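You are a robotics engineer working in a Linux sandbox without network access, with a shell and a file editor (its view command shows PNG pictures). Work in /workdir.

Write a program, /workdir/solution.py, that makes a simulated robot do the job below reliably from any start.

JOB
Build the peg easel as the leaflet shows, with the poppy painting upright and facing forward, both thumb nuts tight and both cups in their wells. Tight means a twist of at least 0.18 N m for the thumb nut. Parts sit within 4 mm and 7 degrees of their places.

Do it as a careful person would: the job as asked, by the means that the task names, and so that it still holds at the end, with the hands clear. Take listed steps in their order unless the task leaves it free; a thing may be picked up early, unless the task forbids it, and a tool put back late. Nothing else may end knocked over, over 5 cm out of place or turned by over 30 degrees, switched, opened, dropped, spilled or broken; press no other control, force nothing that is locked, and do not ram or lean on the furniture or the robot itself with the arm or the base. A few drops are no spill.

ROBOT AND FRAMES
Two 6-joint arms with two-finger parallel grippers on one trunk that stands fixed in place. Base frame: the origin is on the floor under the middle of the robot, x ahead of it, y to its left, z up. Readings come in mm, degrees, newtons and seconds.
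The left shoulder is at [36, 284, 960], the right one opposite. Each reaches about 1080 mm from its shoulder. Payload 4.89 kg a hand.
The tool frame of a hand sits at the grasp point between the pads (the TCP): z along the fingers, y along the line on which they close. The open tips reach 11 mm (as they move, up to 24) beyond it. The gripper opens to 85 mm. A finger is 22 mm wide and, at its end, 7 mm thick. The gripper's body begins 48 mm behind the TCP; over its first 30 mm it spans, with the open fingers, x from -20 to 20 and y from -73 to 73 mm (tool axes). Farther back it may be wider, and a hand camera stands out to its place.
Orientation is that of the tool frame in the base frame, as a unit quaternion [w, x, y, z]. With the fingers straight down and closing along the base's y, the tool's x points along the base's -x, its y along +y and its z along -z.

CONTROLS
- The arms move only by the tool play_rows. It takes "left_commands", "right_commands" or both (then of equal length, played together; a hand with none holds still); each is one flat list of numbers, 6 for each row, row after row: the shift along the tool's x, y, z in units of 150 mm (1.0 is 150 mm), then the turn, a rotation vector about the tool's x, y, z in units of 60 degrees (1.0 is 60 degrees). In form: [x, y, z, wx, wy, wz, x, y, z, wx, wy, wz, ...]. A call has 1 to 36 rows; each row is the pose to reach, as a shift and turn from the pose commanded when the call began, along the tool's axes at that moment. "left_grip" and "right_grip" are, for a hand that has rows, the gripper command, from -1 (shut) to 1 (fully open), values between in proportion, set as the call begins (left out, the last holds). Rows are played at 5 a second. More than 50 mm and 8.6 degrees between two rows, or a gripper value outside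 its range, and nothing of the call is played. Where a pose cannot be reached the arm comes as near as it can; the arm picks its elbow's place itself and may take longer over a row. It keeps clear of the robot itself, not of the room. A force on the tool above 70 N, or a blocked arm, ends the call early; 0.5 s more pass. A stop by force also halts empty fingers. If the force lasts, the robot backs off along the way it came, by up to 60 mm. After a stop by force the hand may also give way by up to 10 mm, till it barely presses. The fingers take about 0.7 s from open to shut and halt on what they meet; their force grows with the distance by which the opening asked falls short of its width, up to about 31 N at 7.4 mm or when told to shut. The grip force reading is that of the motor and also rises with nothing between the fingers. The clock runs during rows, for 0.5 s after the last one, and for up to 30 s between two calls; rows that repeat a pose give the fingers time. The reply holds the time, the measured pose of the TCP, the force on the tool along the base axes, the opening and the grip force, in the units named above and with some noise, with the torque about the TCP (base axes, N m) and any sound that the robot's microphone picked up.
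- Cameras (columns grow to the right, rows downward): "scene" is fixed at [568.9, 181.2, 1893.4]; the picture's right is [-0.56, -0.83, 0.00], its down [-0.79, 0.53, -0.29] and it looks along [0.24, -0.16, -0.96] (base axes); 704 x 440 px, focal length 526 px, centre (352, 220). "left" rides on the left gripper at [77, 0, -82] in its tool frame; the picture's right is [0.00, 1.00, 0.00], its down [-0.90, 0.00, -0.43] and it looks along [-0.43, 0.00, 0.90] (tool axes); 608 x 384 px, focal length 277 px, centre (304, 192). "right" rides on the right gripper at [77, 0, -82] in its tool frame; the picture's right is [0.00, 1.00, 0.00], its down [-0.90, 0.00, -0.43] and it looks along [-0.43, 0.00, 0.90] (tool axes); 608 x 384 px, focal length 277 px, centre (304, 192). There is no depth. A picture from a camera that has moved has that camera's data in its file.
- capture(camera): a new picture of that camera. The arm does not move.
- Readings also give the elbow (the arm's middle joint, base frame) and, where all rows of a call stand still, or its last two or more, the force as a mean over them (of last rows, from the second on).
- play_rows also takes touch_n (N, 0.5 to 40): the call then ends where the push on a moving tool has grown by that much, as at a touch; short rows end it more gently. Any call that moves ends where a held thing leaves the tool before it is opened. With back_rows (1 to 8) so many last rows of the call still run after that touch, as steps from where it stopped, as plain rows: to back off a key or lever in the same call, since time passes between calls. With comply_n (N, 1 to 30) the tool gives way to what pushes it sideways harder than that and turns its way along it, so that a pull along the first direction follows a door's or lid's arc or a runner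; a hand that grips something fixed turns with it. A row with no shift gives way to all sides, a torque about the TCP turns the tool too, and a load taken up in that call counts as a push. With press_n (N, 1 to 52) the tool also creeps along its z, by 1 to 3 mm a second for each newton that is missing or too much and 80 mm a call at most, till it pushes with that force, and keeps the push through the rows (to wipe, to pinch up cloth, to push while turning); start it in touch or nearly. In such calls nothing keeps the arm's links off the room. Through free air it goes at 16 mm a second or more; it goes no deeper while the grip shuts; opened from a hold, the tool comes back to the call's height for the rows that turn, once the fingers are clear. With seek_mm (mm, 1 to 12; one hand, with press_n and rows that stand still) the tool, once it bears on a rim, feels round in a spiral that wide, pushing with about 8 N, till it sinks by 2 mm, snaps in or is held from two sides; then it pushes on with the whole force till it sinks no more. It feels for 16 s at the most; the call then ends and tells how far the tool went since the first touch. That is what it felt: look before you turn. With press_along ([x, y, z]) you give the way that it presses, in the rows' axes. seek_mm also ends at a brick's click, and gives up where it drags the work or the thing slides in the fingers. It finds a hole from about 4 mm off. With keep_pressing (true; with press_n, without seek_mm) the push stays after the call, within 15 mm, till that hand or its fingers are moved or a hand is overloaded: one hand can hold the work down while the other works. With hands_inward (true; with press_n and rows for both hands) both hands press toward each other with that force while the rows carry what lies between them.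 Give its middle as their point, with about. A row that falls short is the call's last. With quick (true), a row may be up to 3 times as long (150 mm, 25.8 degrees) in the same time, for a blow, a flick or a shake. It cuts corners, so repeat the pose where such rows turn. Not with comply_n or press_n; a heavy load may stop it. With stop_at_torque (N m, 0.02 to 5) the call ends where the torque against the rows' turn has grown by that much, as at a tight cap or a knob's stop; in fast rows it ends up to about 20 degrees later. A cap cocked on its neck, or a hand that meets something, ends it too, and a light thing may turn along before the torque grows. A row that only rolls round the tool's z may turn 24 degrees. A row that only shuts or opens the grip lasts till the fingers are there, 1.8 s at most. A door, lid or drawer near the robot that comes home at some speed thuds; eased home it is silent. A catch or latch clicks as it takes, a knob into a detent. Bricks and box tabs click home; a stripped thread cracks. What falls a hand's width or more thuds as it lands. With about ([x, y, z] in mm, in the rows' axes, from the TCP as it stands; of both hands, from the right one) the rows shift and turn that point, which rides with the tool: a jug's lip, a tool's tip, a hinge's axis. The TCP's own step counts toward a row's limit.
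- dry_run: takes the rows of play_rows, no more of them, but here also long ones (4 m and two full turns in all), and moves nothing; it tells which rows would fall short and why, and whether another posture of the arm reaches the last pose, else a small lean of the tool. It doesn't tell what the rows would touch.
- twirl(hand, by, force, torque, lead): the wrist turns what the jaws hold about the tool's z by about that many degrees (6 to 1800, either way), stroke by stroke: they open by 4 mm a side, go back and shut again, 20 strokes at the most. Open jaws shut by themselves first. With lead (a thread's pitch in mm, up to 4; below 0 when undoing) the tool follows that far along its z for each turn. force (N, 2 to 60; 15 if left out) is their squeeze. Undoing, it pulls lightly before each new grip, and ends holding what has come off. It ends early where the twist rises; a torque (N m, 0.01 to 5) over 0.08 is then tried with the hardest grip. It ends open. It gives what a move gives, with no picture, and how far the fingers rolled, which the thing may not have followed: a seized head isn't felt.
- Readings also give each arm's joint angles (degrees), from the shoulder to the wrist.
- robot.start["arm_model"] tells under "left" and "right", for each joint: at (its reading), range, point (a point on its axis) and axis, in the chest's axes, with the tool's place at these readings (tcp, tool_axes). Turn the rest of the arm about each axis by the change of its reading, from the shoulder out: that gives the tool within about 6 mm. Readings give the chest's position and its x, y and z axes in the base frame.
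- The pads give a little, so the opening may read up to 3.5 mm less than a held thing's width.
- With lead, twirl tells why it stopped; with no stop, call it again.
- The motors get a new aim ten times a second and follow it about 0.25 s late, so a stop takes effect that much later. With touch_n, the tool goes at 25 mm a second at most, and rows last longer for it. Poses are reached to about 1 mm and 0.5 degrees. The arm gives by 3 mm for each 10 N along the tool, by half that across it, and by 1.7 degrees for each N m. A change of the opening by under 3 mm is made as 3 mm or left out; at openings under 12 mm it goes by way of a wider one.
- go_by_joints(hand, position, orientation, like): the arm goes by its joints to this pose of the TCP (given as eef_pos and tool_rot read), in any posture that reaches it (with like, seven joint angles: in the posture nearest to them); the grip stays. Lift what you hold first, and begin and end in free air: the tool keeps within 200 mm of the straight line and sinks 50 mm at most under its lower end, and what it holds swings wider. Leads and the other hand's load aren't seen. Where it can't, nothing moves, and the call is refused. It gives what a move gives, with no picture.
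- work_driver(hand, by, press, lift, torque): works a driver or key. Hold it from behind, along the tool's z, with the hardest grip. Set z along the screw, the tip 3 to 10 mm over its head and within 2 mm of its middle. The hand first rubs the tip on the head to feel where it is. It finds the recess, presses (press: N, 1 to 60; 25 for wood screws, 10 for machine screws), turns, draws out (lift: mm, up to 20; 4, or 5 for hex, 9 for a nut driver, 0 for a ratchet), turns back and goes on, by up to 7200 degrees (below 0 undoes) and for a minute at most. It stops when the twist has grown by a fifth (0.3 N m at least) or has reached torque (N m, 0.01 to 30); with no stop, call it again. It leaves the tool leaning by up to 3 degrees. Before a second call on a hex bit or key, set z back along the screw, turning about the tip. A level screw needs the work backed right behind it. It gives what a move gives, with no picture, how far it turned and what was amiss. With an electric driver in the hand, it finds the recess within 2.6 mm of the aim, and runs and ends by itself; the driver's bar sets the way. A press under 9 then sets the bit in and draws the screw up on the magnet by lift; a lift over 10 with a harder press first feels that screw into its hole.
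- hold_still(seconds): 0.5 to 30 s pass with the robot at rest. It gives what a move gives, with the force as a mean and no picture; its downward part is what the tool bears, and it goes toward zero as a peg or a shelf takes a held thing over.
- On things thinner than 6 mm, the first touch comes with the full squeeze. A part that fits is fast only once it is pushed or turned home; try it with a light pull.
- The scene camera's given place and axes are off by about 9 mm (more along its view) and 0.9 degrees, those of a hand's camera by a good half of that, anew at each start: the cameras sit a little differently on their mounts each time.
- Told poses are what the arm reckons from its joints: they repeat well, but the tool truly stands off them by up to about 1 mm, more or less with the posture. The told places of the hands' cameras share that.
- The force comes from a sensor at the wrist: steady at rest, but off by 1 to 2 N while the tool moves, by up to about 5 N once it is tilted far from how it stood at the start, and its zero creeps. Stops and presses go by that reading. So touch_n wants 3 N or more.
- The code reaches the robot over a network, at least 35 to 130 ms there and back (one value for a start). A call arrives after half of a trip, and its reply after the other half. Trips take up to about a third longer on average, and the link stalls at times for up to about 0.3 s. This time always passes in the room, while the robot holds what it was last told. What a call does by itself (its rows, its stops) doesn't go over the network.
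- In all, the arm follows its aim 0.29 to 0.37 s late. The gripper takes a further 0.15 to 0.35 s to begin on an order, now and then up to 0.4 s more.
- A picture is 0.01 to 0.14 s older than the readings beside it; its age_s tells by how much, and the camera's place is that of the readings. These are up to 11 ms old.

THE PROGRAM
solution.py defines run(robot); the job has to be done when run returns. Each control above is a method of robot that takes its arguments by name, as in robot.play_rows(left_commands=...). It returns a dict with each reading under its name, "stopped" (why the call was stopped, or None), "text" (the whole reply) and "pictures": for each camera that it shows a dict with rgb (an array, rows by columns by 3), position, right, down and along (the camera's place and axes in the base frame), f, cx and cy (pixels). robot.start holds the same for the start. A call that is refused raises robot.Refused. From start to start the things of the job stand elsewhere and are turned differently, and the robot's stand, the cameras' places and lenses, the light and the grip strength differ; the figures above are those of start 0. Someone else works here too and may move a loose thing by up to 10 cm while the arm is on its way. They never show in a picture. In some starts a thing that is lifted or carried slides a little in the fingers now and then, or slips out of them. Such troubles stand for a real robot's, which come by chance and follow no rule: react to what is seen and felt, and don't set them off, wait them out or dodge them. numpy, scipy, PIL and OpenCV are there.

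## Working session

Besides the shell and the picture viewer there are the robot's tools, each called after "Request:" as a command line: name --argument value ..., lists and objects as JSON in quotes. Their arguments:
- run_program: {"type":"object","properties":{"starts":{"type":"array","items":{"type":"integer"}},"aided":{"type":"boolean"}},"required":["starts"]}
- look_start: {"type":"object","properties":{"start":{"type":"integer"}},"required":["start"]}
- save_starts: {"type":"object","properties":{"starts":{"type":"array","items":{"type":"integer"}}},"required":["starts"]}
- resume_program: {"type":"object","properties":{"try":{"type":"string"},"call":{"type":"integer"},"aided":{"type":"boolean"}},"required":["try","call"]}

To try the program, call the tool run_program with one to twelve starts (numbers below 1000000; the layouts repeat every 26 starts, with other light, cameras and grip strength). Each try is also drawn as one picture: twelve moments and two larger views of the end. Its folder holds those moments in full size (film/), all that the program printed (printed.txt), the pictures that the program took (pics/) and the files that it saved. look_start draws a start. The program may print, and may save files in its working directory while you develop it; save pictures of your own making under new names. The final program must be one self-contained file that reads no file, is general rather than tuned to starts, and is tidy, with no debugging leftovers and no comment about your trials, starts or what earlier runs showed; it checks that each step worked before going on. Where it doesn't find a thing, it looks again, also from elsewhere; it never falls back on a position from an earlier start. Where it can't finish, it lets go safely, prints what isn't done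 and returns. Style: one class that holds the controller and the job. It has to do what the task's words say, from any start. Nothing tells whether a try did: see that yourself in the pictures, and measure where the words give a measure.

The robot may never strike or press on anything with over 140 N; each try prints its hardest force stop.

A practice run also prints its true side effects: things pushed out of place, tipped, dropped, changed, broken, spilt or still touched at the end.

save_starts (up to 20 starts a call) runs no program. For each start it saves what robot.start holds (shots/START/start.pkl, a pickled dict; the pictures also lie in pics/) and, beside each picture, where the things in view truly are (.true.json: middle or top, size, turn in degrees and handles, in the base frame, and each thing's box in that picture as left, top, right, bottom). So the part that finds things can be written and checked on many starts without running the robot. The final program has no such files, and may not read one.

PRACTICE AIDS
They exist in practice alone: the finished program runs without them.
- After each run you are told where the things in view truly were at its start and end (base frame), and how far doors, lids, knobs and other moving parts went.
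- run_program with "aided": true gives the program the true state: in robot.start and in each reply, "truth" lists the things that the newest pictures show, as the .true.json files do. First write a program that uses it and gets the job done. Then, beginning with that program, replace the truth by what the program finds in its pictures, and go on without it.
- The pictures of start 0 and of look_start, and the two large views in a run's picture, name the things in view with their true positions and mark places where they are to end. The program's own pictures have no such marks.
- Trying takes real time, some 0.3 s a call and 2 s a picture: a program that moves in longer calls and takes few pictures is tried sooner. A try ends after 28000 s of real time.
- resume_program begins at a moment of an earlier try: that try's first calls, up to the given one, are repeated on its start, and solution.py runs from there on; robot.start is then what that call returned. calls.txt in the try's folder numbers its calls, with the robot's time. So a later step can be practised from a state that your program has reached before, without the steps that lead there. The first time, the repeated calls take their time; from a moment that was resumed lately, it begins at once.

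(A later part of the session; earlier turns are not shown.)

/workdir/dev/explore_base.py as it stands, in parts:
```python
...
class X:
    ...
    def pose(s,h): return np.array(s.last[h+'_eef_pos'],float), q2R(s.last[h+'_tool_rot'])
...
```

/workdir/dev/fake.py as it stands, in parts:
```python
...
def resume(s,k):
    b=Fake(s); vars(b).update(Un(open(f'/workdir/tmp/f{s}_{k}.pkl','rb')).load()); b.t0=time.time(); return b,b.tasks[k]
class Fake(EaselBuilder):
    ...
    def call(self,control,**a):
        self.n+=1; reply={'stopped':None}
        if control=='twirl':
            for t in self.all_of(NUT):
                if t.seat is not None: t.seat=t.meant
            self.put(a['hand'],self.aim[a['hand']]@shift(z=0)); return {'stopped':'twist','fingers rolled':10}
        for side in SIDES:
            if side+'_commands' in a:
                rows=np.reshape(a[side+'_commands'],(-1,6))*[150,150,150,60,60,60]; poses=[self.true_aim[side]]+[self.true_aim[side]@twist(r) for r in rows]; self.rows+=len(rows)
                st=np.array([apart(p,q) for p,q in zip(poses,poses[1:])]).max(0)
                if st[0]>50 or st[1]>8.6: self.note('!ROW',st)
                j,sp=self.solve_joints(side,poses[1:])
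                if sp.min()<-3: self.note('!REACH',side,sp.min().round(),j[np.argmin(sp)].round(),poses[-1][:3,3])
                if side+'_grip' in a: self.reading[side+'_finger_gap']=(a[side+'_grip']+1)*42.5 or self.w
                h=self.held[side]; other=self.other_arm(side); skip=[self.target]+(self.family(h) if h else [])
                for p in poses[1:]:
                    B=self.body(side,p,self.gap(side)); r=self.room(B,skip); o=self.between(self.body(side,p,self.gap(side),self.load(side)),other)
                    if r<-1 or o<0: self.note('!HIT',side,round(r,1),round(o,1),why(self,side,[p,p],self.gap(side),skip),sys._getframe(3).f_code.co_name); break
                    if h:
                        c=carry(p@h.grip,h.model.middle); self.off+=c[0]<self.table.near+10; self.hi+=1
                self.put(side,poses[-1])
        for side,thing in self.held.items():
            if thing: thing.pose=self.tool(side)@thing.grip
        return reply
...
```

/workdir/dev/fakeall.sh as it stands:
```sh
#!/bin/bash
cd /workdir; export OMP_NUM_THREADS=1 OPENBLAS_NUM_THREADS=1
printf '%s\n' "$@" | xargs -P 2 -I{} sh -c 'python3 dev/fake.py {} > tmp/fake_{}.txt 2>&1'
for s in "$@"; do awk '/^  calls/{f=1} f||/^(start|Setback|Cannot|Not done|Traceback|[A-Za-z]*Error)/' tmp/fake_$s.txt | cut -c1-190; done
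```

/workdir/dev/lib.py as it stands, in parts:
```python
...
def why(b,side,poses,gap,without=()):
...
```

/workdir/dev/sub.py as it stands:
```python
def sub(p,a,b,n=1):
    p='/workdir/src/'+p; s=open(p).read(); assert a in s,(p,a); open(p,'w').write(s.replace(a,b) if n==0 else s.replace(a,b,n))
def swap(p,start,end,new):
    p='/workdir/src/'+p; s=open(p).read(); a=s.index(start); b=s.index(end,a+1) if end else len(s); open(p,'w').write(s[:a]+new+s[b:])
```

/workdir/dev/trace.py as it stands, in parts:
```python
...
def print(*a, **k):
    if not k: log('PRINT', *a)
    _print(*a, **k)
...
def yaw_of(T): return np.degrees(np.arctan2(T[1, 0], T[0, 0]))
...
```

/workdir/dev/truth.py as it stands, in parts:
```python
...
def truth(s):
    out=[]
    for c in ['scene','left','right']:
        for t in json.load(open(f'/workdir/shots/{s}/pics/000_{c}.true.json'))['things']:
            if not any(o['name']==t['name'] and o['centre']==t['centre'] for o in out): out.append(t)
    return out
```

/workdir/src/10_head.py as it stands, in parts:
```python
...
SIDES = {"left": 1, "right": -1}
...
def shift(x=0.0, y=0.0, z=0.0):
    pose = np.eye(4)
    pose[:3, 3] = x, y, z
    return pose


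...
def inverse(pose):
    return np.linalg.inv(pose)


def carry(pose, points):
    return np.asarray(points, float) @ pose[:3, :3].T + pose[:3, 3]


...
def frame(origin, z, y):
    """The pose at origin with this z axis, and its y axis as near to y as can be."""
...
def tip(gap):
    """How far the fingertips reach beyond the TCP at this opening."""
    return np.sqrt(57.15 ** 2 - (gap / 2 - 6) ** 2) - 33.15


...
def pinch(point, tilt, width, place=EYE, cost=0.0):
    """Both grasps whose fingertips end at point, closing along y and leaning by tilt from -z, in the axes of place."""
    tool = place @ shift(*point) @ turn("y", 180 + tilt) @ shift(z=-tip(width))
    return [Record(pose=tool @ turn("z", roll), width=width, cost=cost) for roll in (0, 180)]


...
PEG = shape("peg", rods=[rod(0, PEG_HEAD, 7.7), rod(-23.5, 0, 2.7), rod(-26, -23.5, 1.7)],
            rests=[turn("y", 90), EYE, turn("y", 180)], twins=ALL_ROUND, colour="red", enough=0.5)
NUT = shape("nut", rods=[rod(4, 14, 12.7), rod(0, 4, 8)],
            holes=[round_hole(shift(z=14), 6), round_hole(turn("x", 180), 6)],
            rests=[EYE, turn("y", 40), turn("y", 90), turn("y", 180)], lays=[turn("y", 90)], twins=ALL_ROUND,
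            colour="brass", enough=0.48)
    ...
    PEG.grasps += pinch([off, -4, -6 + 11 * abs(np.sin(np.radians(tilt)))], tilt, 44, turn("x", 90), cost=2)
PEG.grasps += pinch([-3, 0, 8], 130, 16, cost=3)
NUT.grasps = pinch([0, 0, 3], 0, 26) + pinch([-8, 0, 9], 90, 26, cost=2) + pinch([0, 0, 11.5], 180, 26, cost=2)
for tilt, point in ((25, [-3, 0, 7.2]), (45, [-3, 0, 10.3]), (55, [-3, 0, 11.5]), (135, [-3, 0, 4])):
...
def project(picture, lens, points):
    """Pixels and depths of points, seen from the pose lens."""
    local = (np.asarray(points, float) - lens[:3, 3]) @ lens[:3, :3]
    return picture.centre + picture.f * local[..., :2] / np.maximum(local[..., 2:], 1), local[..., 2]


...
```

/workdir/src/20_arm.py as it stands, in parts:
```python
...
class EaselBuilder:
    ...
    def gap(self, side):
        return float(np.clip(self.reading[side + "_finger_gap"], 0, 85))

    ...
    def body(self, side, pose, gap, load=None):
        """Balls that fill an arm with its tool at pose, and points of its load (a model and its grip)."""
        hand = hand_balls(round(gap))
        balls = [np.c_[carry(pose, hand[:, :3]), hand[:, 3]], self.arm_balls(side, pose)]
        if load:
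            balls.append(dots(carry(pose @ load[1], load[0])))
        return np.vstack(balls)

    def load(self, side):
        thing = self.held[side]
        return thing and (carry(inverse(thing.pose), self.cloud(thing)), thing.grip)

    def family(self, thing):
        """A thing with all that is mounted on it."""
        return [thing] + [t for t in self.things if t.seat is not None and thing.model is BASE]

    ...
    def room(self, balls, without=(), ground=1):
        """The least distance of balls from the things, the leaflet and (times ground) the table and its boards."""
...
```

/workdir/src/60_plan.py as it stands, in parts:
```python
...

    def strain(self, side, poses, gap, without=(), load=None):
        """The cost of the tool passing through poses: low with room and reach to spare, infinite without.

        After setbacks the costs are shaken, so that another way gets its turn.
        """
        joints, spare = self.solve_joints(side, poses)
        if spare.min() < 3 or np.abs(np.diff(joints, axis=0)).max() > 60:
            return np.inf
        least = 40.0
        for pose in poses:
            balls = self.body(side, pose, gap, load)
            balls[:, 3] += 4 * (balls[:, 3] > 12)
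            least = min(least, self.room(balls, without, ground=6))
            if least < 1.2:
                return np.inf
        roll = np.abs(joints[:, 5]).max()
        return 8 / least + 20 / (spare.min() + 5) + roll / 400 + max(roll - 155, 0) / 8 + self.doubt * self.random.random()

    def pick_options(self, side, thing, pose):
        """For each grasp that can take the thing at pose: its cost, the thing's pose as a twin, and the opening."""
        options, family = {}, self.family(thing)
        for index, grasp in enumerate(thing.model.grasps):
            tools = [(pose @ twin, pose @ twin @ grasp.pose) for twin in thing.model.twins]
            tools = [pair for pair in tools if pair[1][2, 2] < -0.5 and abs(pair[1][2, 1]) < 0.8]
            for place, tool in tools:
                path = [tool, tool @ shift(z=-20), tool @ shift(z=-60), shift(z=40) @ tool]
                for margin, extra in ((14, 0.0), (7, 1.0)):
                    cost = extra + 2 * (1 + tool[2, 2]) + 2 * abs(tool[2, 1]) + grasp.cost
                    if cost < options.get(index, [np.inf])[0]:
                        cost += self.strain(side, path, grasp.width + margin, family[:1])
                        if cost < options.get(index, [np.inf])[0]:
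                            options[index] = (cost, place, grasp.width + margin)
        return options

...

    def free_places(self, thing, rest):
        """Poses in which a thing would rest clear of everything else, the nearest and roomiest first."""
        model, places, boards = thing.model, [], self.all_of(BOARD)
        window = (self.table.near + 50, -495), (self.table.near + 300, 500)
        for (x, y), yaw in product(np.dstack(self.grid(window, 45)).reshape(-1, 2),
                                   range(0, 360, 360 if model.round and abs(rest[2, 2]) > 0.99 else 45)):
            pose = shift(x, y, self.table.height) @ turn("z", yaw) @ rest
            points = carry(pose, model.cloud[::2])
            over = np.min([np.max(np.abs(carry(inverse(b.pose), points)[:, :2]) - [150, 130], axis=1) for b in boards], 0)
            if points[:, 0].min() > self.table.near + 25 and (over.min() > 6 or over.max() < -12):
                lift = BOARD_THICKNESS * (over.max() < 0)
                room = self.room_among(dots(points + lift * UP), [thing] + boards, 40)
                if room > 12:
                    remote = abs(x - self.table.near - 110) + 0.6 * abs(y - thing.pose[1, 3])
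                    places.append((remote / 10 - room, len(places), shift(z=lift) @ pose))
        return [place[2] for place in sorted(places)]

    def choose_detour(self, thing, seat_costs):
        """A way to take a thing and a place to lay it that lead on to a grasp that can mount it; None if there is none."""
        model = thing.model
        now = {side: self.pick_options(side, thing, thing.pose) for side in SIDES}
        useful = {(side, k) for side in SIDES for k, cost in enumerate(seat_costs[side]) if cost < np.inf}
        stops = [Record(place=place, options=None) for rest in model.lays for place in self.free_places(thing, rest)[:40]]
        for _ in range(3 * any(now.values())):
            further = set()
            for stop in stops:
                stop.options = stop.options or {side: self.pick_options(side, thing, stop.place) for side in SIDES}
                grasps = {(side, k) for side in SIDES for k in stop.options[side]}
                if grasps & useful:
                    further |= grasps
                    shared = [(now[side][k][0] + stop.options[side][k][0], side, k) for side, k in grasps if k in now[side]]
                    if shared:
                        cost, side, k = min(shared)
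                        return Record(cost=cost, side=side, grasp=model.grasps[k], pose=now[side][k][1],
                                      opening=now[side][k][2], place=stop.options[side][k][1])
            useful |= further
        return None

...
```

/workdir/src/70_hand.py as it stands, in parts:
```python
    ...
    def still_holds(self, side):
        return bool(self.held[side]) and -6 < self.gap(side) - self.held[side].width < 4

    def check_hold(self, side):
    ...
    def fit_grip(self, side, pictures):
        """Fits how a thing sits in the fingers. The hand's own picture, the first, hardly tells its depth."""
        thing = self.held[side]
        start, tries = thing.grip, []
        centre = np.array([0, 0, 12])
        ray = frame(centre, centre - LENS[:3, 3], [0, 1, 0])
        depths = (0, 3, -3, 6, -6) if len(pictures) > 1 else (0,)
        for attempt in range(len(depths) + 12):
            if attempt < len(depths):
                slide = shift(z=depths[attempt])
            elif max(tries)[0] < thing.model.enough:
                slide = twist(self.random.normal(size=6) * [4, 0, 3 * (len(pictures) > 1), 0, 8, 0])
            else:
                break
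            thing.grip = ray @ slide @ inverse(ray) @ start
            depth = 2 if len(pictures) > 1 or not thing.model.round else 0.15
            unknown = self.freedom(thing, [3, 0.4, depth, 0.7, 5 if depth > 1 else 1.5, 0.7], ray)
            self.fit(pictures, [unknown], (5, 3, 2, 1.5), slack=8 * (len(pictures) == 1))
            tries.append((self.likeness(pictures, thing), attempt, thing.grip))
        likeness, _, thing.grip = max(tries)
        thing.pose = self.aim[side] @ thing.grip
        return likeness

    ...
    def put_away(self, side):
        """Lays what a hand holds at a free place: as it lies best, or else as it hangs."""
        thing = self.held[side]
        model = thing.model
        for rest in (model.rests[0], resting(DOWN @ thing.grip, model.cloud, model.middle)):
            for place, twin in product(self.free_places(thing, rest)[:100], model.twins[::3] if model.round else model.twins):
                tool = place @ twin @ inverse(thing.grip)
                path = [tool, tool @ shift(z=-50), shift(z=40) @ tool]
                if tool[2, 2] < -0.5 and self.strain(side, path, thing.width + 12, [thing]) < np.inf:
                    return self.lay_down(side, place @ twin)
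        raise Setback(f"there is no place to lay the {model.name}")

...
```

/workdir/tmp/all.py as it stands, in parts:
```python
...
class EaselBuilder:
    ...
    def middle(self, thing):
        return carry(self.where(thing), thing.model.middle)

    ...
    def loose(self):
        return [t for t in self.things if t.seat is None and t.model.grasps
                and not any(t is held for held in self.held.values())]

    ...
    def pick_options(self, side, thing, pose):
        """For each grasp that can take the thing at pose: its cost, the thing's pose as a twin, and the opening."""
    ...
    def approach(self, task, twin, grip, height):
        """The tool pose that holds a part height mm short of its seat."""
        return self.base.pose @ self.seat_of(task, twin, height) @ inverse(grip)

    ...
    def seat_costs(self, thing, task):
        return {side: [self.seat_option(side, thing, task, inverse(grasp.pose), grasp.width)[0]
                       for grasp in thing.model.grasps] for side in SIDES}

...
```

```bash
cd /workdir; export OMP_NUM_THREADS=1 OPENBLAS_NUM_THREADS=1; cat > tmp/a.py <<'E'
import sys
sys.argv=['x']; __name__='x'; exec(open('/workdir/dev/fake.py').read())
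import collections
ims=[]
for s,k,M in ((18,3,PEG),(19,3,PEG),(22,3,PEG),(25,3,PEG),(12,8,NUT),(12,9,NUT),(16,8,NUT),(16,9,NUT)):
    try: b,task=resume(s,k)
    except FileNotFoundError: continue
    b.snap=lambda:0; b.doubt=0
    for t in [t for t in b.loose() if t.model is M]:
        print(s,k,b.middle(t),yaw_of(t.pose),t.pose[:3,2])
        for gi,g in enumerate(M.grasps[::2]):
            R=[]
            for tw in M.twins:
                for side in ('left',):
                  for gg in M.grasps[2*gi:2*gi+2]:
                    tool=t.pose@tw@gg.pose
                    if tool[2,2]<-.5 and abs(tool[2,1])<.8:
                        r=why(b,side,[tool,tool@shift(z=-20),tool@shift(z=-60),shift(z=40)@tool],g.width+7,[t])
                        R.append(r)
            ok=[r for r in R if not isinstance(r,str)]
            if R: print('   ',gi,g.pose[:3,2],len(R),len(ok),max(ok,key=lambda r:r[0]) if ok else R[0])
    st=pickle.load(open(f'/workdir/shots/{s}/start.pkl','rb')); p=st['pictures']['scene']
    P=Record(centre=np.array([p['cx'],p['cy']]),f=p['f']); u=project(P,frame(p['position'],p['along'],p['down']),b.middle(t))[0]
    ims.append(cv2.resize(cv2.getRectSubPix(np.asarray(p['rgb']),(100,100),tuple(map(float,u))),None,fx=3,fy=3,interpolation=cv2.INTER_CUBIC))
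cv2.imwrite('tmp/v.png',np.hstack(ims[:6])[...,::-1])
E
python3 tmp/a.py
```

```text
18 3 [926. 210. 754.] 174.0 [0.1  0.99 0.  ]
    2 [-0.64  0.   -0.77] 10 6 (np.float64(-13.7), 'parts board', 0, array([11., 12., 24.]), np.float64(0.0))
    3 [-0.82  0.   -0.57] 14 8 (np.float64(-4.0), 'peg block', 0, array([ 5., 19.,  1.]), np.float64(6.0))
    4 [-0.91  0.   -0.42] 14 8 (np.float64(-3.7), 'peg block', 0, array([ 5., 19.,  1.]), np.float64(6.0))
    5 [-0.98  0.   -0.17] 14 8 (np.float64(-3.1), 'peg block', 0, array([ 5., 19.,  1.]), np.float64(6.0))
    6 [ 0.  1. -0.] 16 4 (np.float64(-4.8), 'rail', 0, array([ -5., -33.,   8.]), np.float64(6.0))
    7 [-0.34  0.94 -0.  ] 16 4 (np.float64(-2.7), 'rail', 0, array([  5., -33.,   8.]), np.float64(6.0))
    8 [ 0.34  0.94 -0.  ] 16 4 (np.float64(-2.3), 'rail', 0, array([  5., -33.,   8.]), np.float64(6.0))
    9 [ 0.  1. -0.] 16 4 (np.float64(-5.3), 'rail', 0, array([ -5., -33.,   8.]), np.float64(6.0))
    10 [-0.34  0.94 -0.  ] 16 4 (np.float64(-4.3), 'rail', 0, array([  5., -33.,   8.]), np.float64(6.0))
    11 [ 0.34  0.94 -0.  ] 16 4 (np.float64(-0.9), 'rail', 0, array([  5., -33.,   8.]), np.float64(6.0))
    12 [ 0.  1. -0.] 16 4 (np.float64(-4.9), 'rail', 0, array([  5., -33.,   8.]), np.float64(6.0))
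    13 [-0.34  0.94 -0.  ] 16 4 (np.float64(-0.7), 'rail', 0, array([-11., -32.,  21.]), np.float64(0.0))
    14 [ 0.34  0.94 -0.  ] 16 4 (np.float64(-3.7), 'rail', 0, array([  5., -33.,   8.]), np.float64(6.0))
    15 [-0.77  0.    0.64] 14 6 (np.float64(-25.1), 'parts board', 0, array([ -8., -15.,  20.]), np.float64(3.5))
19 3 [950. 374. 754.] -13.000000000000002 [-0.22 -0.97  0.  ]
    2 [-0.64  0.   -0.77] 10 6 (np.float64(-13.7), 'parts board', 0, array([-11.,  12.,  24.]), np.float64(0.0))
    3 [-0.82  0.   -0.57] 14 8 (np.float64(-8.8), 'peg block', 0, array([  5., -19.,   1.]), np.float64(6.0))
    4 [-0.91  0.   -0.42] 14 8 (np.float64(-5.9), 'peg block', 0, array([  5., -19.,   1.]), np.float64(6.0))
    5 [-0.98  0.   -0.17] 14 8 (np.float64(-0.6), 'peg block', 0, array([  5., -19.,   1.]), np.float64(6.0))
    6 [ 0.  1. -0.] 16 10 (np.float64(-12.5), 'peg block', 0, array([ 5., 33.,  8.]), np.float64(6.0))
    7 [-0.34  0.94 -0.  ] 16 8 (np.float64(-11.0), 'peg block', 0, array([ 5., 33.,  8.]), np.float64(6.0))
    8 [ 0.34  0.94 -0.  ] 16 8 (np.float64(-11.0), 'peg block', 0, array([ 5., 33.,  8.]), np.float64(6.0))
    9 [ 0.  1. -0.] 16 10 (np.float64(-12.7), 'peg block', 0, array([ 5., 33.,  8.]), np.float64(6.0))
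    10 [-0.34  0.94 -0.  ] 16 8 (np.float64(-12.0), 'peg block', 0, array([ 5., 33.,  8.]), np.float64(6.0))
    11 [ 0.34  0.94 -0.  ] 16 8 (np.float64(-10.7), 'peg block', 0, array([ 5., 33.,  8.]), np.float64(6.0))
    12 [ 0.  1. -0.] 16 10 (np.float64(-12.0), 'peg block', 0, array([ 5., 33.,  8.]), np.float64(6.0))
    13 [-0.34  0.94 -0.  ] 16 8 (np.float64(-10.6), 'peg block', 0, array([ 5., 33.,  8.]), np.float64(6.0))
    14 [ 0.34  0.94 -0.  ] 16 8 (np.float64(-11.7), 'peg block', 0, array([ 5., 33.,  8.]), np.float64(6.0))
    15 [-0.77  0.    0.64] 14 6 (np.float64(-25.1), 'parts board', 0, array([-8., 15., 20.]), np.float64(3.5))
22 3 [905. 249. 756.] -172.0 [-0.14  0.98 -0.1 ]
    2 [-0.64  0.   -0.77] 6 6 (np.float64(-16.4), 'peg block', 0, array([ -8., -15.,  -3.]), np.float64(3.5))
    3 [-0.82  0.   -0.57] 14 10 (np.float64(-12.2), 'peg block', 0, array([ 5., 19.,  1.]), np.float64(6.0))
    4 [-0.91  0.   -0.42] 14 10 (np.float64(-9.3), 'peg block', 0, array([ 5., 19.,  1.]), np.float64(6.0))
    5 [-0.98  0.   -0.17] 14 8 (np.float64(-4.3), 'peg block', 0, array([ 7., 15., -3.]), np.float64(3.5))
    6 [ 0.  1. -0.] 14 8 (np.float64(-16.7), 'parts board', 0, array([ 8., 29., 17.]), np.float64(3.5))
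    7 [-0.34  0.94 -0.  ] 16 9 (np.float64(-16.1), 'peg block', 0, array([  5., -33.,   8.]), np.float64(6.0))
    8 [ 0.34  0.94 -0.  ] 16 9 (np.float64(-16.6), 'peg block', 0, array([-5., 33.,  8.]), np.float64(6.0))
    9 [ 0.  1. -0.] 14 8 (np.float64(-16.3), 'peg block', 0, array([-5., 33.,  8.]), np.float64(6.0))
    10 [-0.34  0.94 -0.  ] 16 10 (np.float64(-16.3), 'peg block', 0, array([-5., 33.,  8.]), np.float64(6.0))
    11 [ 0.34  0.94 -0.  ] 16 9 (np.float64(-15.8), 'peg block', 0, array([-5., 33.,  8.]), np.float64(6.0))
    12 [ 0.  1. -0.] 14 8 (np.float64(-16.7), 'peg block', 0, array([-5., 33.,  8.]), np.float64(6.0))
    13 [-0.34  0.94 -0.  ] 16 9 (np.float64(-15.1), 'peg block', 0, array([ -5., -33.,   8.]), np.float64(6.0))
    14 [ 0.34  0.94 -0.  ] 16 9 (np.float64(-16.0), 'peg block', 0, array([-5., 33.,  8.]), np.float64(6.0))
    15 [-0.77  0.    0.64] 14 6 (np.float64(-17.1), 'parts board', 0, array([-11., -11.,  24.]), np.float64(0.0))
25 3 [843. 303. 754.] 38.0 [ 0.62 -0.79  0.  ]
    2 [-0.64  0.   -0.77] 10 0 reach [-99. -99. -99. -99.] [  6.  89.   0.  35. 109. 129.]
    3 [-0.82  0.   -0.57] 14 6 (np.float64(-14.4), 'parts board', 0, array([11., 19., 24.]), np.float64(0.0))
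    4 [-0.91  0.   -0.42] 14 8 (np.float64(-5.4), 'rail', 0, array([ 5., 19., 11.]), np.float64(6.0))
    5 [-0.98  0.   -0.17] 14 10 (np.float64(-3.5), 'rail', 0, array([ 5., 19., 11.]), np.float64(6.0))
    6 [ 0.  1. -0.] 16 12 (np.float64(-5.9), 'rail', 0, array([-5., 33.,  8.]), np.float64(6.0))
    7 [-0.34  0.94 -0.  ] 16 12 (np.float64(-4.5), 'rail', 0, array([-7., 29., 17.]), np.float64(3.5))
    8 [ 0.34  0.94 -0.  ] 16 12 (np.float64(-5.2), 'rail', 0, array([-8., 29., 10.]), np.float64(3.5))
    9 [ 0.  1. -0.] 16 12 (np.float64(-5.0), 'parts board', 0, array([11., 26., 21.]), np.float64(0.0))
    10 [-0.34  0.94 -0.  ] 16 12 (np.float64(-4.0), 'rail', 0, array([-11.,  32.,  21.]), np.float64(0.0))
    11 [ 0.34  0.94 -0.  ] 16 12 (np.float64(-2.9), 'rail', 0, array([-11.,  32.,  21.]), np.float64(0.0))
    12 [ 0.  1. -0.] 16 12 (np.float64(-8.2), 'rail', 0, array([-8., 29., 17.]), np.float64(3.5))
    13 [-0.34  0.94 -0.  ] 16 12 (np.float64(-2.5), 'rail', 0, array([ 0., 29., 17.]), np.float64(3.5))
    14 [ 0.34  0.94 -0.  ] 16 12 (np.float64(-6.8), 'rail', 0, array([-8., 29., 17.]), np.float64(3.5))
    15 [-0.77  0.    0.64] 14 14 (np.float64(-11.4), 'parts board', 0, array([-11.,  11.,  24.]), np.float64(0.0))
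12 8 [797. 261. 753.] 3.0000000000000004 [0. 0. 1.]
    0 [ 0.  0. -1.] 48 46 (np.float64(21.3), 'parts board', 0, array([ -8., -20.,  20.]), np.float64(3.5))
    3 [-0.42  0.   -0.91] 48 46 (np.float64(24.5), 'parts board', 0, array([-11.,  17.,  23.]), np.float64(0.0))
    4 [-0.71  0.   -0.71] 48 33 (np.float64(17.9), 'parts board', 0, array([-11., -16.,  23.]), np.float64(0.0))
    5 [-0.82  0.   -0.57] 48 29 (np.float64(16.8), 'parts board', 0, array([-11., -16.,  23.]), np.float64(0.0))
12 8 [927. 279. 750.] 69.0 [ 0.62 -0.24  0.74]
    0 [ 0.  0. -1.] 48 0 reach [-99. -99. -99. -99.] [  4.  87.   0.  46. 101.  77.]
    1 [-1.  0. -0.] 10 10 (np.float64(-33.5), 'table', 0, array([-11., -24.,  23.]), np.float64(0.0))
    3 [-0.42  0.   -0.91] 34 0 reach [-99. -99. -99. -99.] [-2. 88.  0. 41. 81. 73.]
    4 [-0.71  0.   -0.71] 26 8 (np.float64(25.8), 'peg block', 0, array([11., 16., 23.]), np.float64(0.0))
    5 [-0.82  0.   -0.57] 22 13 (np.float64(25.3), 'peg block', 0, array([11., 16., 23.]), np.float64(0.0))
16 8 [809. 222. 753.] -52.0 [0. 0. 1.]
    0 [ 0.  0. -1.] 48 46 (np.float64(21.3), 'parts board', 0, array([-7., 20., 20.]), np.float64(3.5))
    3 [-0.42  0.   -0.91] 48 43 (np.float64(18.3), 'parts board', 0, array([-11.,  16.,  23.]), np.float64(0.0))
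    4 [-0.71  0.   -0.71] 48 31 (np.float64(17.4), 'parts board', 0, array([-11.,  17.,  23.]), np.float64(0.0))
    5 [-0.82  0.   -0.57] 48 27 (np.float64(16.8), 'parts board', 0, array([-11.,  16.,  23.]), np.float64(0.0))
16 8 [952. 293. 747.] -143.0 [0. 0. 1.]
    0 [ 0.  0. -1.] 48 46 (np.float64(21.3), 'table', 0, array([-8., 20., 20.]), np.float64(3.5))
    3 [-0.42  0.   -0.91] 48 25 (np.float64(18.3), 'table', 0, array([-11.,  16.,  23.]), np.float64(0.0))
    4 [-0.71  0.   -0.71] 48 21 (np.float64(17.4), 'table', 0, array([-11.,  16.,  23.]), np.float64(0.0))
    5 [-0.82  0.   -0.57] 48 20 (np.float64(16.8), 'table', 0, array([-11.,  16.,  23.]), np.float64(0.0))
```

View /workdir/tmp/v.png

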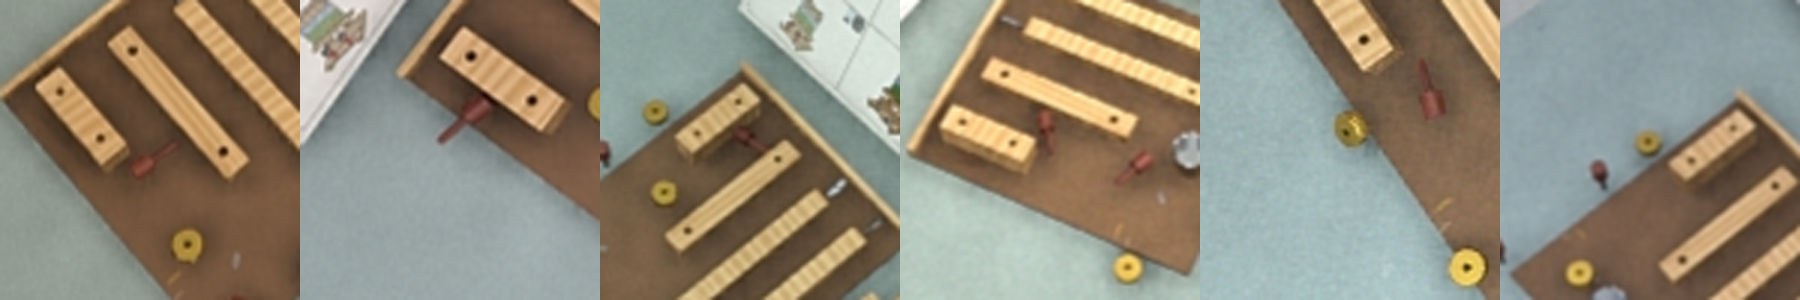

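```bash
cd /workdir; export OMP_NUM_THREADS=1 OPENBLAS_NUM_THREADS=1; cat > tmp/e.py <<'E'
exec(open('/workdir/dev/sub.py').read())
sub('10_head.py','''PEG.grasps += pinch([-3, 0, 8], 130, 16, cost=3)
''','''for (spot, width), tilt in product(((9, 16), (3, 16), (-3, 16), (-13, 5.4)), (70, 90, 110)):
    PEG.grasps += pinch([11 * abs(np.cos(np.radians(tilt))) - 5.5, 0, spot], tilt, width, cost=3 - spot / 15)
PEG.grasps += pinch([-3, 0, 8], 130, 16, cost=3)
''')
sub('70_hand.py','''        return bool(self.held[side]) and -6 < self.gap(side) - self.held[side].width < 4
''','''        thing = self.held[side]
        return bool(thing) and max(thing.width - 6, 1) < self.gap(side) < thing.width + 4
''')
E
python3 tmp/e.py; cat > tmp/a.py <<'E'
import sys
sys.argv=['x']; __name__='x'; exec(open('/workdir/dev/fake.py').read())
for s in (18,19,22,25):
    b,task=resume(s,3); b.snap=lambda:0; b.doubt=0
    t=[t for t in b.loose() if t.model is PEG][0]
    for side in SIDES: print(s,side,{k:round(v[0],1) for k,v in b.pick_options(side,t,t.pose).items()})
for s in (12,16):
    b,task=resume(s,8); b.snap=lambda:0; b.doubt=0
    t=[t for t in b.loose() if t.model is NUT][0]
    print(b.base.pose[:3,3],b.seat_costs(t,task))
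    g=inverse(NUT.grasps[0].pose)
    for side in SIDES:
        for tw in NUT.twins[::4]:
            path=[b.approach(task,tw,g,h) for h in (0,20,39)]; print(side,path[0][:3,3],why(b,side,[path[0]@shift(z=-45)]+path,36,[t]))
E
python3 tmp/a.py; cat tmp/fake_12.txt | tail -22 | cut -c1-200
```

```text
18 left {40: np.float64(10.9), 41: np.float64(10.9), 44: np.float64(7.9), 45: np.float64(7.9), 46: np.float64(8.2), 47: np.float64(8.2), 48: np.float64(6.6), 49: np.float64(6.5), 50: np.float64(5.5), 51: np.float64(5.5)}
18 right {}
19 left {38: np.float64(6.3), 39: np.float64(6.4), 40: np.float64(5.7), 41: np.float64(5.9), 42: np.float64(10.2), 43: np.float64(10.3), 44: np.float64(5.0), 45: np.float64(5.1), 46: np.float64(5.1), 47: np.float64(5.2), 48: np.float64(5.6), 49: np.float64(5.7), 50: np.float64(5.3), 51: np.float64(5.4), 52: np.float64(5.4), 53: np.float64(5.5)}
19 right {}
22 left {40: np.float64(6.8), 41: np.float64(6.9), 44: np.float64(5.1), 45: np.float64(5.1), 46: np.float64(5.3), 47: np.float64(5.4), 48: np.float64(10.5), 49: np.float64(10.5)}
22 right {}
25 left {}
25 right {}
[ 828.   -118.11  740.  ] {'left': [inf, inf, inf, inf, inf, inf, inf, inf, inf, inf, inf, inf, inf, inf], 'right': [np.float64(1.4563845748124447), np.float64(1.4563845748124447), inf, inf, inf, inf, inf, inf, inf, inf, inf, inf, inf, inf]}
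left [ 762.14 -178.11 1036.18] reach [-99. -99. -99. -99.] [ 34.  66.   0.  76.  97. 124.]
left [ 762.14 -178.11 1036.18] reach [-99. -99. -99. -99.] [  34.   66.    0.   76.   97. -176.]
left [ 762.14 -178.11 1036.18] reach [-99. -99. -99. -99.] [  34.   66.    0.   76.   97. -116.]
left [ 762.14 -178.11 1036.18] reach [-99. -99. -99. -99.] [ 34.  66.   0.  76.  97. -56.]
left [ 762.14 -178.11 1036.18] reach [-99. -99. -99. -99.] [34. 66.  0. 76. 97.  4.]
left [ 762.14 -178.11 1036.18] reach [-99. -99. -99. -99.] [34. 66.  0. 76. 97. 64.]
right [ 762.14 -178.11 1036.18] (np.float64(7.1), 'rail', 1, array([-11., -18.,  23.]), np.float64(0.0))
right [ 762.14 -178.11 1036.18] (np.float64(3.8), 'rail', 1, array([ -7., -22.,  19.]), np.float64(3.5))
right [ 762.14 -178.11 1036.18] (np.float64(3.8), 'rail', 1, array([  8., -22.,  19.]), np.float64(3.5))
right [ 762.14 -178.11 1036.18] (np.float64(7.1), 'rail', 1, array([11., 18., 23.]), np.float64(0.0))
right [ 762.14 -178.11 1036.18] (np.float64(3.8), 'rail', 1, array([ 8., 22., 19.]), np.float64(3.5))
right [ 762.14 -178.11 1036.18] (np.float64(3.8), 'rail', 1, array([-8., 22., 19.]), np.float64(3.5))
[ 828.   -107.57  740.  ] {'left': [inf, inf, inf, inf, inf, inf, inf, inf, inf, inf, inf, inf, inf, inf], 'right': [np.float64(1.4571735718562735), np.float64(1.4571735718562733), inf, inf, inf, inf, inf, inf, inf, inf, inf, inf, inf, inf]}
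left [ 762.14 -167.57 1036.18] reach [-99. -99. -99. -99.] [ 34.  66.   0.  76.  97. 123.]
left [ 762.14 -167.57 1036.18] reach [-99. -99. -99. -99.] [  34.   66.    0.   76.   97. -177.]
left [ 762.14 -167.57 1036.18] reach [-99. -99. -99. -99.] [  34.   66.    0.   76.   97. -117.]
left [ 762.14 -167.57 1036.18] reach [-99. -99. -99. -99.] [ 34.  66.   0.  76.  97. -57.]
left [ 762.14 -167.57 1036.18] reach [-99. -99. -99. -99.] [34. 66.  0. 76. 97.  3.]
left [ 762.14 -167.57 1036.18] reach [-99. -99. -99. -99.] [34. 66.  0. 76. 97. 63.]
right [ 762.14 -167.57 1036.18] (np.float64(7.1), 'rail', 1, array([-11., -18.,  23.]), np.float64(0.0))
right [ 762.14 -167.57 1036.18] (np.float64(3.8), 'rail', 1, array([ -7., -22.,  19.]), np.float64(3.5))
right [ 762.14 -167.57 1036.18] (np.float64(3.8), 'rail', 1, array([  8., -22.,  19.]), np.float64(3.5))
right [ 762.14 -167.57 1036.18] (np.float64(7.1), 'rail', 1, array([11., 18., 23.]), np.float64(0.0))
right [ 762.14 -167.57 1036.18] (np.float64(3.8), 'rail', 1, array([ 8., 22., 19.]), np.float64(3.5))
right [ 762.14 -167.57 1036.18] (np.float64(3.8), 'rail', 1, array([-8., 22., 19.]), np.float64(3.5))
  [478 108s] !RECOVER
Setback: no grasp can take the nut.
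  [500 137s] !RECOVER
Setback: no grasp can take the nut.
  [521 171s] !RECOVER
Setback: no grasp can take the nut.
  [547 200s] !RECOVER
Setback: no grasp can take the nut.
  [568 231s] !RECOVER
Setback: no grasp can take the nut.
  [594 263s] !RECOVER
Setback: no grasp can take the nut.
Cannot go on: too many setbacks.
Not done: nut, nut, cup, cup
  calls 621 pics 174 rows 4046 290s 
     !RECOVER 
     !RECOVER 
     !RECOVER 
     !RECOVER 
     !RECOVER 
     !RECOVER 
     !RECOVER
```

```bash
cd /workdir; export OMP_NUM_THREADS=1 OPENBLAS_NUM_THREADS=1; cat > tmp/a.py <<'E'
import sys
sys.argv=['x']; __name__='x'; exec(open('/workdir/dev/fake.py').read())
b,task=resume(25,3); b.snap=lambda:0; b.doubt=0
M=PEG
for t in [t for t in b.loose() if t.model is M]:
    print(b.middle(t),yaw_of(t.pose),t.pose[:3,2])
    for gi,g in enumerate(M.grasps[::2]):
      for extra in (7,4):
        R=[]
        for tw in M.twins:
              for gg in M.grasps[2*gi:2*gi+2]:
                tool=t.pose@tw@gg.pose
                if tool[2,2]<-.5 and abs(tool[2,1])<.8:
                    r=why(b,'left',[tool,tool@shift(z=-20),tool@shift(z=-60),shift(z=40)@tool],g.width+extra,[t])
                    R.append(r if isinstance(r,str) else r+(round(tool[2,1],2),))
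        ok=[r for r in R if not isinstance(r,str)]
        if ok and gi>14: print('   ',gi,extra,carry(g.pose,[0,0,tip(g.width)]),g.pose[:3,2],len(R),len(ok),max(ok,key=lambda r:r[0]))
print([(t['name'],t['centre'],t['yaw'],t['tilt']) for t in truth(25) if 'peg' in t['name'] or 'rail' in t['name']])
E
python3 tmp/a.py | sed 's/np.float64//g; s/array//g'
```

```text
[843. 303. 754.] 38.0 [ 0.62 -0.79  0.  ]
    15 7 [-1.74  0.    9.  ] [-0.94  0.   -0.34] 14 8 ((-5.2), 'rail', 0, ([ 7., 15., 13.]), (3.5), (0.0))
    15 4 [-1.74  0.    9.  ] [-0.94  0.   -0.34] 14 8 ((-5.1), 'rail', 0, ([ 5., 18., 11.]), (6.0), (0.0))
    16 7 [-5.5  0.   9. ] [-1.  0. -0.] 14 10 ((-6.1), 'rail', 0, ([ 5., 19., 11.]), (6.0), (0.0))
    16 4 [-5.5  0.   9. ] [-1.  0. -0.] 14 10 ((-5.2), 'rail', 0, ([ 5., 18., 11.]), (6.0), (0.0))
    17 7 [-1.74  0.    9.  ] [-0.94  0.    0.34] 14 14 ((-4.0), 'rail', 0, ([11., 19., 24.]), (0.0), (0.0))
    17 4 [-1.74  0.    9.  ] [-0.94  0.    0.34] 14 14 ((-3.1), 'rail', 0, ([11., 17., 24.]), (0.0), (0.0))
    18 7 [-1.74  0.    3.  ] [-0.94  0.   -0.34] 14 8 ((-4.4), 'rail', 0, ([ 5., 19., 11.]), (6.0), (0.0))
    18 4 [-1.74  0.    3.  ] [-0.94  0.   -0.34] 14 8 ((-3.6), 'rail', 0, ([ 5., 18., 11.]), (6.0), (0.0))
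    19 7 [-5.5  0.   3. ] [-1.  0. -0.] 14 10 ((-1.4), 'rail', 0, ([ 5., 19., 11.]), (6.0), (0.0))
    19 4 [-5.5  0.   3. ] [-1.  0. -0.] 14 10 ((-0.5), 'rail', 0, ([ 5., 17., 11.]), (6.0), (0.0))
    20 7 [-1.74  0.    3.  ] [-0.94  0.    0.34] 14 14 ((-2.9), 'peg block', 0, ([ -5., -19.,   1.]), (6.0), (0.0))
    20 4 [-1.74  0.    3.  ] [-0.94  0.    0.34] 14 14 ((-2.0), 'peg block', 0, ([ -5., -17.,   1.]), (6.0), (0.0))
    21 7 [-1.74  0.   -3.  ] [-0.94  0.   -0.34] 14 8 ((0.1), 'rail', 0, ([ 5., 19., 11.]), (6.0), (0.0))
    21 4 [-1.74  0.   -3.  ] [-0.94  0.   -0.34] 14 8 ((1.0), 'rail', 0, ([ 5., 18., 11.]), (6.0), (0.0))
    22 7 [-5.5  0.  -3. ] [-1.  0. -0.] 14 10 ((-1.6), 'peg block', 0, ([ -5., -19.,  11.]), (6.0), (0.0))
    22 4 [-5.5  0.  -3. ] [-1.  0. -0.] 14 10 ((-0.7), 'peg block', 0, ([ -5., -18.,  11.]), (6.0), (0.0))
    23 7 [-1.74  0.   -3.  ] [-0.94  0.    0.34] 14 14 ((-7.5), 'peg block', 0, ([ -5., -19.,   1.]), (6.0), (0.0))
    23 4 [-1.74  0.   -3.  ] [-0.94  0.    0.34] 14 14 ((-6.3), 'peg block', 0, ([ -5., -17.,   1.]), (6.0), (0.0))
    24 7 [ -1.74   0.   -13.  ] [-0.94  0.   -0.34] 14 8 ((-2.1), 'peg block', 0, ([ -5., -13.,  11.]), (6.0), (0.0))
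    24 4 [ -1.74   0.   -13.  ] [-0.94  0.   -0.34] 14 8 ((-0.8), 'peg block', 0, ([ -5., -12.,  11.]), (6.0), (0.0))
    25 7 [ -5.5   0.  -13. ] [-1.  0. -0.] 14 10 ((-1.7), 'peg block', 0, ([ -5., -14.,  11.]), (6.0), (0.0))
    25 4 [ -5.5   0.  -13. ] [-1.  0. -0.] 14 10 ((-0.5), 'peg block', 0, ([ -5., -12.,  11.]), (6.0), (0.0))
    26 7 [ -1.74   0.   -13.  ] [-0.94  0.    0.34] 14 14 ((-2.6), 'peg block', 0, ([  5., -13.,   1.]), (6.0), (0.0))
    26 4 [ -1.74   0.   -13.  ] [-0.94  0.    0.34] 14 14 ((-1.1), 'peg block', 0, ([  5., -12.,   1.]), (6.0), (0.0))
    27 7 [-3.  0.  8.] [-0.77  0.    0.64] 14 14 ((-11.4), 'parts board', 0, ([-11.,  11.,  24.]), (0.0), (0.0))
    27 4 [-3.  0.  8.] [-0.77  0.    0.64] 14 14 ((-11.9), 'parts board', 0, ([-11.,  10.,  24.]), (0.0), (0.0))
[('easel peg', [843.0, 303.0, 754.0], 38.0, 90), ('easel peg', [752.0, 304.0, 754.0], -22.0, 90), ('head rail', [850.0, 265.0, 754.0], 0.0, 0)]
```

```bash
cd /workdir; export OMP_NUM_THREADS=1 OPENBLAS_NUM_THREADS=1; cat > tmp/e.py <<'E'
exec(open('/workdir/dev/sub.py').read())
sub('60_plan.py','def strain(self, side, poses, gap, without=(), load=None):','def strain(self, side, poses, gap, without=(), brush=0.0):')
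sub('60_plan.py','''            balls = self.body(side, pose, gap, load)
            balls[:, 3] += 4 * (balls[:, 3] > 12)
            least = min(least, self.room(balls, without, ground=6))
''','''            balls = self.body(side, pose, gap)
            balls[:, 3] += 4 * (balls[:, 3] > 12)
            least = min(least, self.room(balls, without, ground=6) + brush)
''')
sub('60_plan.py','''                for margin, extra in ((14, 0.0), (7, 1.0)):
''','''                for margin, brush, extra in ((14, 0, 0), (7, 0, 1), (6, 2.5, 6)):
''')
sub('60_plan.py','''grasp.width + margin, family[:1])''','''grasp.width + margin, family[:1], brush)''')
sub('60_plan.py','''    def free_places(self, thing, rest):
        """Poses in which a thing would rest clear of everything else, the nearest and roomiest first."""''','''    def free_places(self, thing, rest, toward):
        """Poses in which a thing would rest clear of everything else; roomy ones with y near toward come first."""''')
sub('60_plan.py','abs(y - thing.pose[1, 3])','abs(y - toward)')
sub('60_plan.py','''        stops = [Record(place=place, options=None) for rest in model.lays for place in self.free_places(thing, rest)[:40]]
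''','''        stops = [Record(place=place, options=None) for rest in model.lays for toward in (thing.pose[1, 3], 0)
                 for place in self.free_places(thing, rest, toward)[:24]]
''')
sub('70_hand.py','''            for place, twin in product(self.free_places(thing, rest)[:100], model.twins[::3] if model.round else model.twins):
''','''            places = self.free_places(thing, rest, thing.pose[1, 3])[:100]
            for place, twin in product(places, model.twins[::3] if model.round else model.twins):
''')
E
python3 tmp/e.py; sed -i "s/reply={'stopped':None}/reply={'stopped':None,'text':''}/" dev/fake.py; time dev/fakeall.sh 25 12 18 16 19 22
```

```text
Still running in the background as job /tmp/bash_jobs.1000/2a6b3acd3fca (pid 4316).
```

```bash
cat /tmp/bash_jobs.1000/2a6b3acd3fca/stdout /tmp/bash_jobs.1000/2a6b3acd3fca/stderr; cd /workdir; cat tmp/fake_12.txt | cut -c1-200 | head -60
```

```text
start 25
  calls 622 pics 190 rows 3524 80s 
     grasp left peg 16.7 open 22 z [-0.94  0.   -0.34] DETOUR 3 
     !HIT left -1.1 15.0 (np.float64(-6.4), 'parts board', 0, array([-11.,   8.,  24.]), np.float64(0.0)) set_down
start 12
Setback: no grasp can take the cup.
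Setback: no grasp can take the cup.
Setback: no grasp can take the cup.
Setback: no grasp can take the cup.
Setback: no grasp can take the cup.
Setback: no grasp can take the cup.
Setback: no grasp can take the cup.
Setback: no grasp can take the cup.
Cannot go on: too many setbacks.
Not done: cup
  calls 789 pics 218 rows 5015 403s 
     grasp right nut 4.4 open 40 z [-0.71  0.   -0.71] DETOUR 3 
     grasp left nut 3.8 open 40 z [-0.71  0.   -0.71] DETOUR 3 
     !RECOVER 
     !RECOVER 
     !RECOVER 
     !RECOVER 
     !RECOVER 
     !RECOVER 
     !RECOVER
start 18
Setback: no grasp can take the cup.
Setback: no grasp can take the cup.
Setback: no grasp can take the cup.
Setback: no grasp can take the cup.
Setback: no grasp can take the cup.
Setback: no grasp can take the cup.
Setback: no grasp can take the cup.
Setback: no grasp can take the cup.
Cannot go on: too many setbacks.
Not done: cup
  calls 781 pics 218 rows 5033 401s 
     grasp left peg 10.2 open 19.4 z [-1.  0. -0.] DETOUR 3 
     !HIT left -1.1 286.4 (np.float64(-6.3), 'parts board', 1, array([-8.,  6., 20.]), np.float64(3.5)) set_down 
     !HIT left -1.1 286.3 (np.float64(-6.6), 'parts board', 1, array([-8., 12., 20.]), np.float64(3.5)) set_down 
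     grasp left nut 6.3 open 40 z [-0.71  0.   -0.71] DETOUR 3 
     !RECOVER 
     !RECOVER 
     !RECOVER 
     !RECOVER 
     !RECOVER 
     !RECOVER 
     !RECOVER
start 16
Setback: no grasp can take the cup.
Setback: no grasp can take the cup.
Setback: no grasp can take the cup.
Setback: no grasp can take the cup.
Setback: no grasp can take the cup.
Setback: no grasp can take the cup.
Setback: no grasp can take the cup.
Setback: no grasp can take the cup.
Cannot go on: too many setbacks.
Not done: cup
  calls 739 pics 208 rows 4794 388s 
     grasp right nut 6.6 open 33 z [-0.42  0.   -0.91] DETOUR 3 
     !RECOVER 
     !RECOVER 
     !RECOVER 
     !RECOVER 
     !RECOVER 
     !RECOVER 
     !RECOVER
start 19
Setback: the arms block each other.
  calls 652 pics 195 rows 3817 83s 
     !RECOVER 
     !HIT left -1.2 84.3 (np.float64(-1.2), 'peg block', 1, array([  5., -19.,   1.]), np.float64(6.0)) grasp 
     grasp left nut 4.1 open 40 z [-0.42  0.   -0.91] DETOUR 3
start 22
  calls 627 pics 188 rows 3685 94s 
     grasp left peg 8.9 open 30 z [-1.  0. -0.] DETOUR 3 
     !HIT left -1.1 128.3 (np.float64(-6.4), 'parts board', 0, array([ 0., 12., 20.]), np.float64(3.5)) set_down

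real	13m12.197s
user	23m58.826s
sys	0m0.643s
start 12
  [6 1s] grasp right base 2.9 open 62 z [ 0.  0. -1.]  2
  [24 1s] base at [ 828.   -150.11] -90 near 710
  [29 3s] grasp left upright 4.8 open 34 z [0. 1. 0.]  2
  [65 6s] done upright calls 41 pics 13 rows 264 held 52 off 0 [['0.8@186'], ['0.6@239', '1.0@191'], ['0.0@248']]
  [71 7s] grasp left upright 4.1 open 34 z [0.   0.99 0.14]  2
  [110 12s] done upright calls 45 pics 13 rows 268 held 51 off 0 [['0.9@234'], ['0.6@306', '1.0@239'], ['0.0@315']]
  [117 19s] grasp left peg 5.8 open 30 z [-0.82  0.   -0.57]  3
  [165 22s] done peg calls 55 pics 18 rows 316 held 49 off 0 [['0.9@188'], ['1.0@191', '1.0@191'], ['0.2@196']]
  [173 30s] grasp left peg 7.9 open 30 z [-0.98  0.   -0.17]  3
  [224 33s] done peg calls 59 pics 18 rows 363 held 65 off 0 [['0.9@187'], ['1.0@191', '1.0@191'], ['0.2@198']]
  [234 34s] grasp right base 6.2 open 62 z [ 0.5   0.   -0.87]  2
  [255 35s] base at [ 828.   -118.11] 90 near 710
  [266 37s] grasp right ledge 2.2 open 68 z [ 0.5   0.   -0.87]  2
  [302 39s] done ledge calls 42 pics 13 rows 284 held 102 off 0 [['1.0@224'], ['0.5@222', '0.8@222'], ['0.5@225']]
  [308 40s] grasp right painting 1.6 open 30 z [-0.17  0.   -0.98]  2
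  [347 42s] done painting calls 45 pics 13 rows 261 held 47 off 0 [['0.5@272'], ['0.2@222', '0.8@277'], ['0.2@229']]
  [354 44s] grasp right holder 1.4 open 68 z [ 0.  0. -1.]  2
  [390 46s] done holder calls 43 pics 13 rows 242 held 55 off 0 [['0.9@224'], ['0.3@222', '0.8@222'], ['0.3@224']]
  [395 48s] grasp left rail 2.5 open 38 z [ 0.26  0.   -0.97]  2
  [430 49s] done rail calls 40 pics 13 rows 217 held 54 off 0 [['0.8@220'], ['0.8@222', '1.0@222'], ['0.8@225']]
  [437 72s] grasp right nut 4.4 open 40 z [-0.71  0.   -0.71] DETOUR 3
  [465 75s] grasp right nut 2.0 open 40 z [ 0.  0. -1.]  3
  [502 77s] done nut calls 72 pics 20 rows 397 held 113 off 0 [['1.0@190'], ['0.9@191', '1.0@191'], ['0.5@194']]
  [510 80s] grasp left nut 3.8 open 40 z [-0.71  0.   -0.71] DETOUR 3
  [534 82s] grasp left nut 2.1 open 40 z [ 0.  0. -1.]  3
  [570 84s] done nut calls 68 pics 20 rows 357 held 75 off 0 [['1.0@190'], ['0.9@191', '1.0@191'], ['0.5@194']]
  [577 86s] grasp right cup 4.2 open 48 z [-0.34  0.   -0.94]  3
  [617 95s] done cup calls 47 pics 14 rows 260 held 50 off 0 [['0.4@231'], ['0.9@239'], []]
Setback: no grasp can take the cup.
  [624 126s] !RECOVER
Setback: no grasp can take the cup.
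  [646 159s] !RECOVER
Setback: no grasp can take the cup.
  [669 195s] !RECOVER
Setback: no grasp can take the cup.
  [692 234s] !RECOVER
Setback: no grasp can take the cup.
  [715 276s] !RECOVER
Setback: no grasp can take the cup.
  [738 318s] !RECOVER
Setback: no grasp can take the cup.
  [761 361s] !RECOVER
Setback: no grasp can take the cup.
Cannot go on: too many setbacks.
Not done: cup
  calls 789 pics 218 rows 5015 403s 
     grasp right nut 4.4 open 40 z [-0.71  0.   -0.71] DETOUR 3 
     grasp left nut 3.8 open 40 z [-0.71  0.   -0.71] DETOUR 3 
     !RECOVER 
     !RECOVER 
     !RECOVER 
     !RECOVER 
     !RECOVER 
     !RECOVER 
     !RECOVER
```

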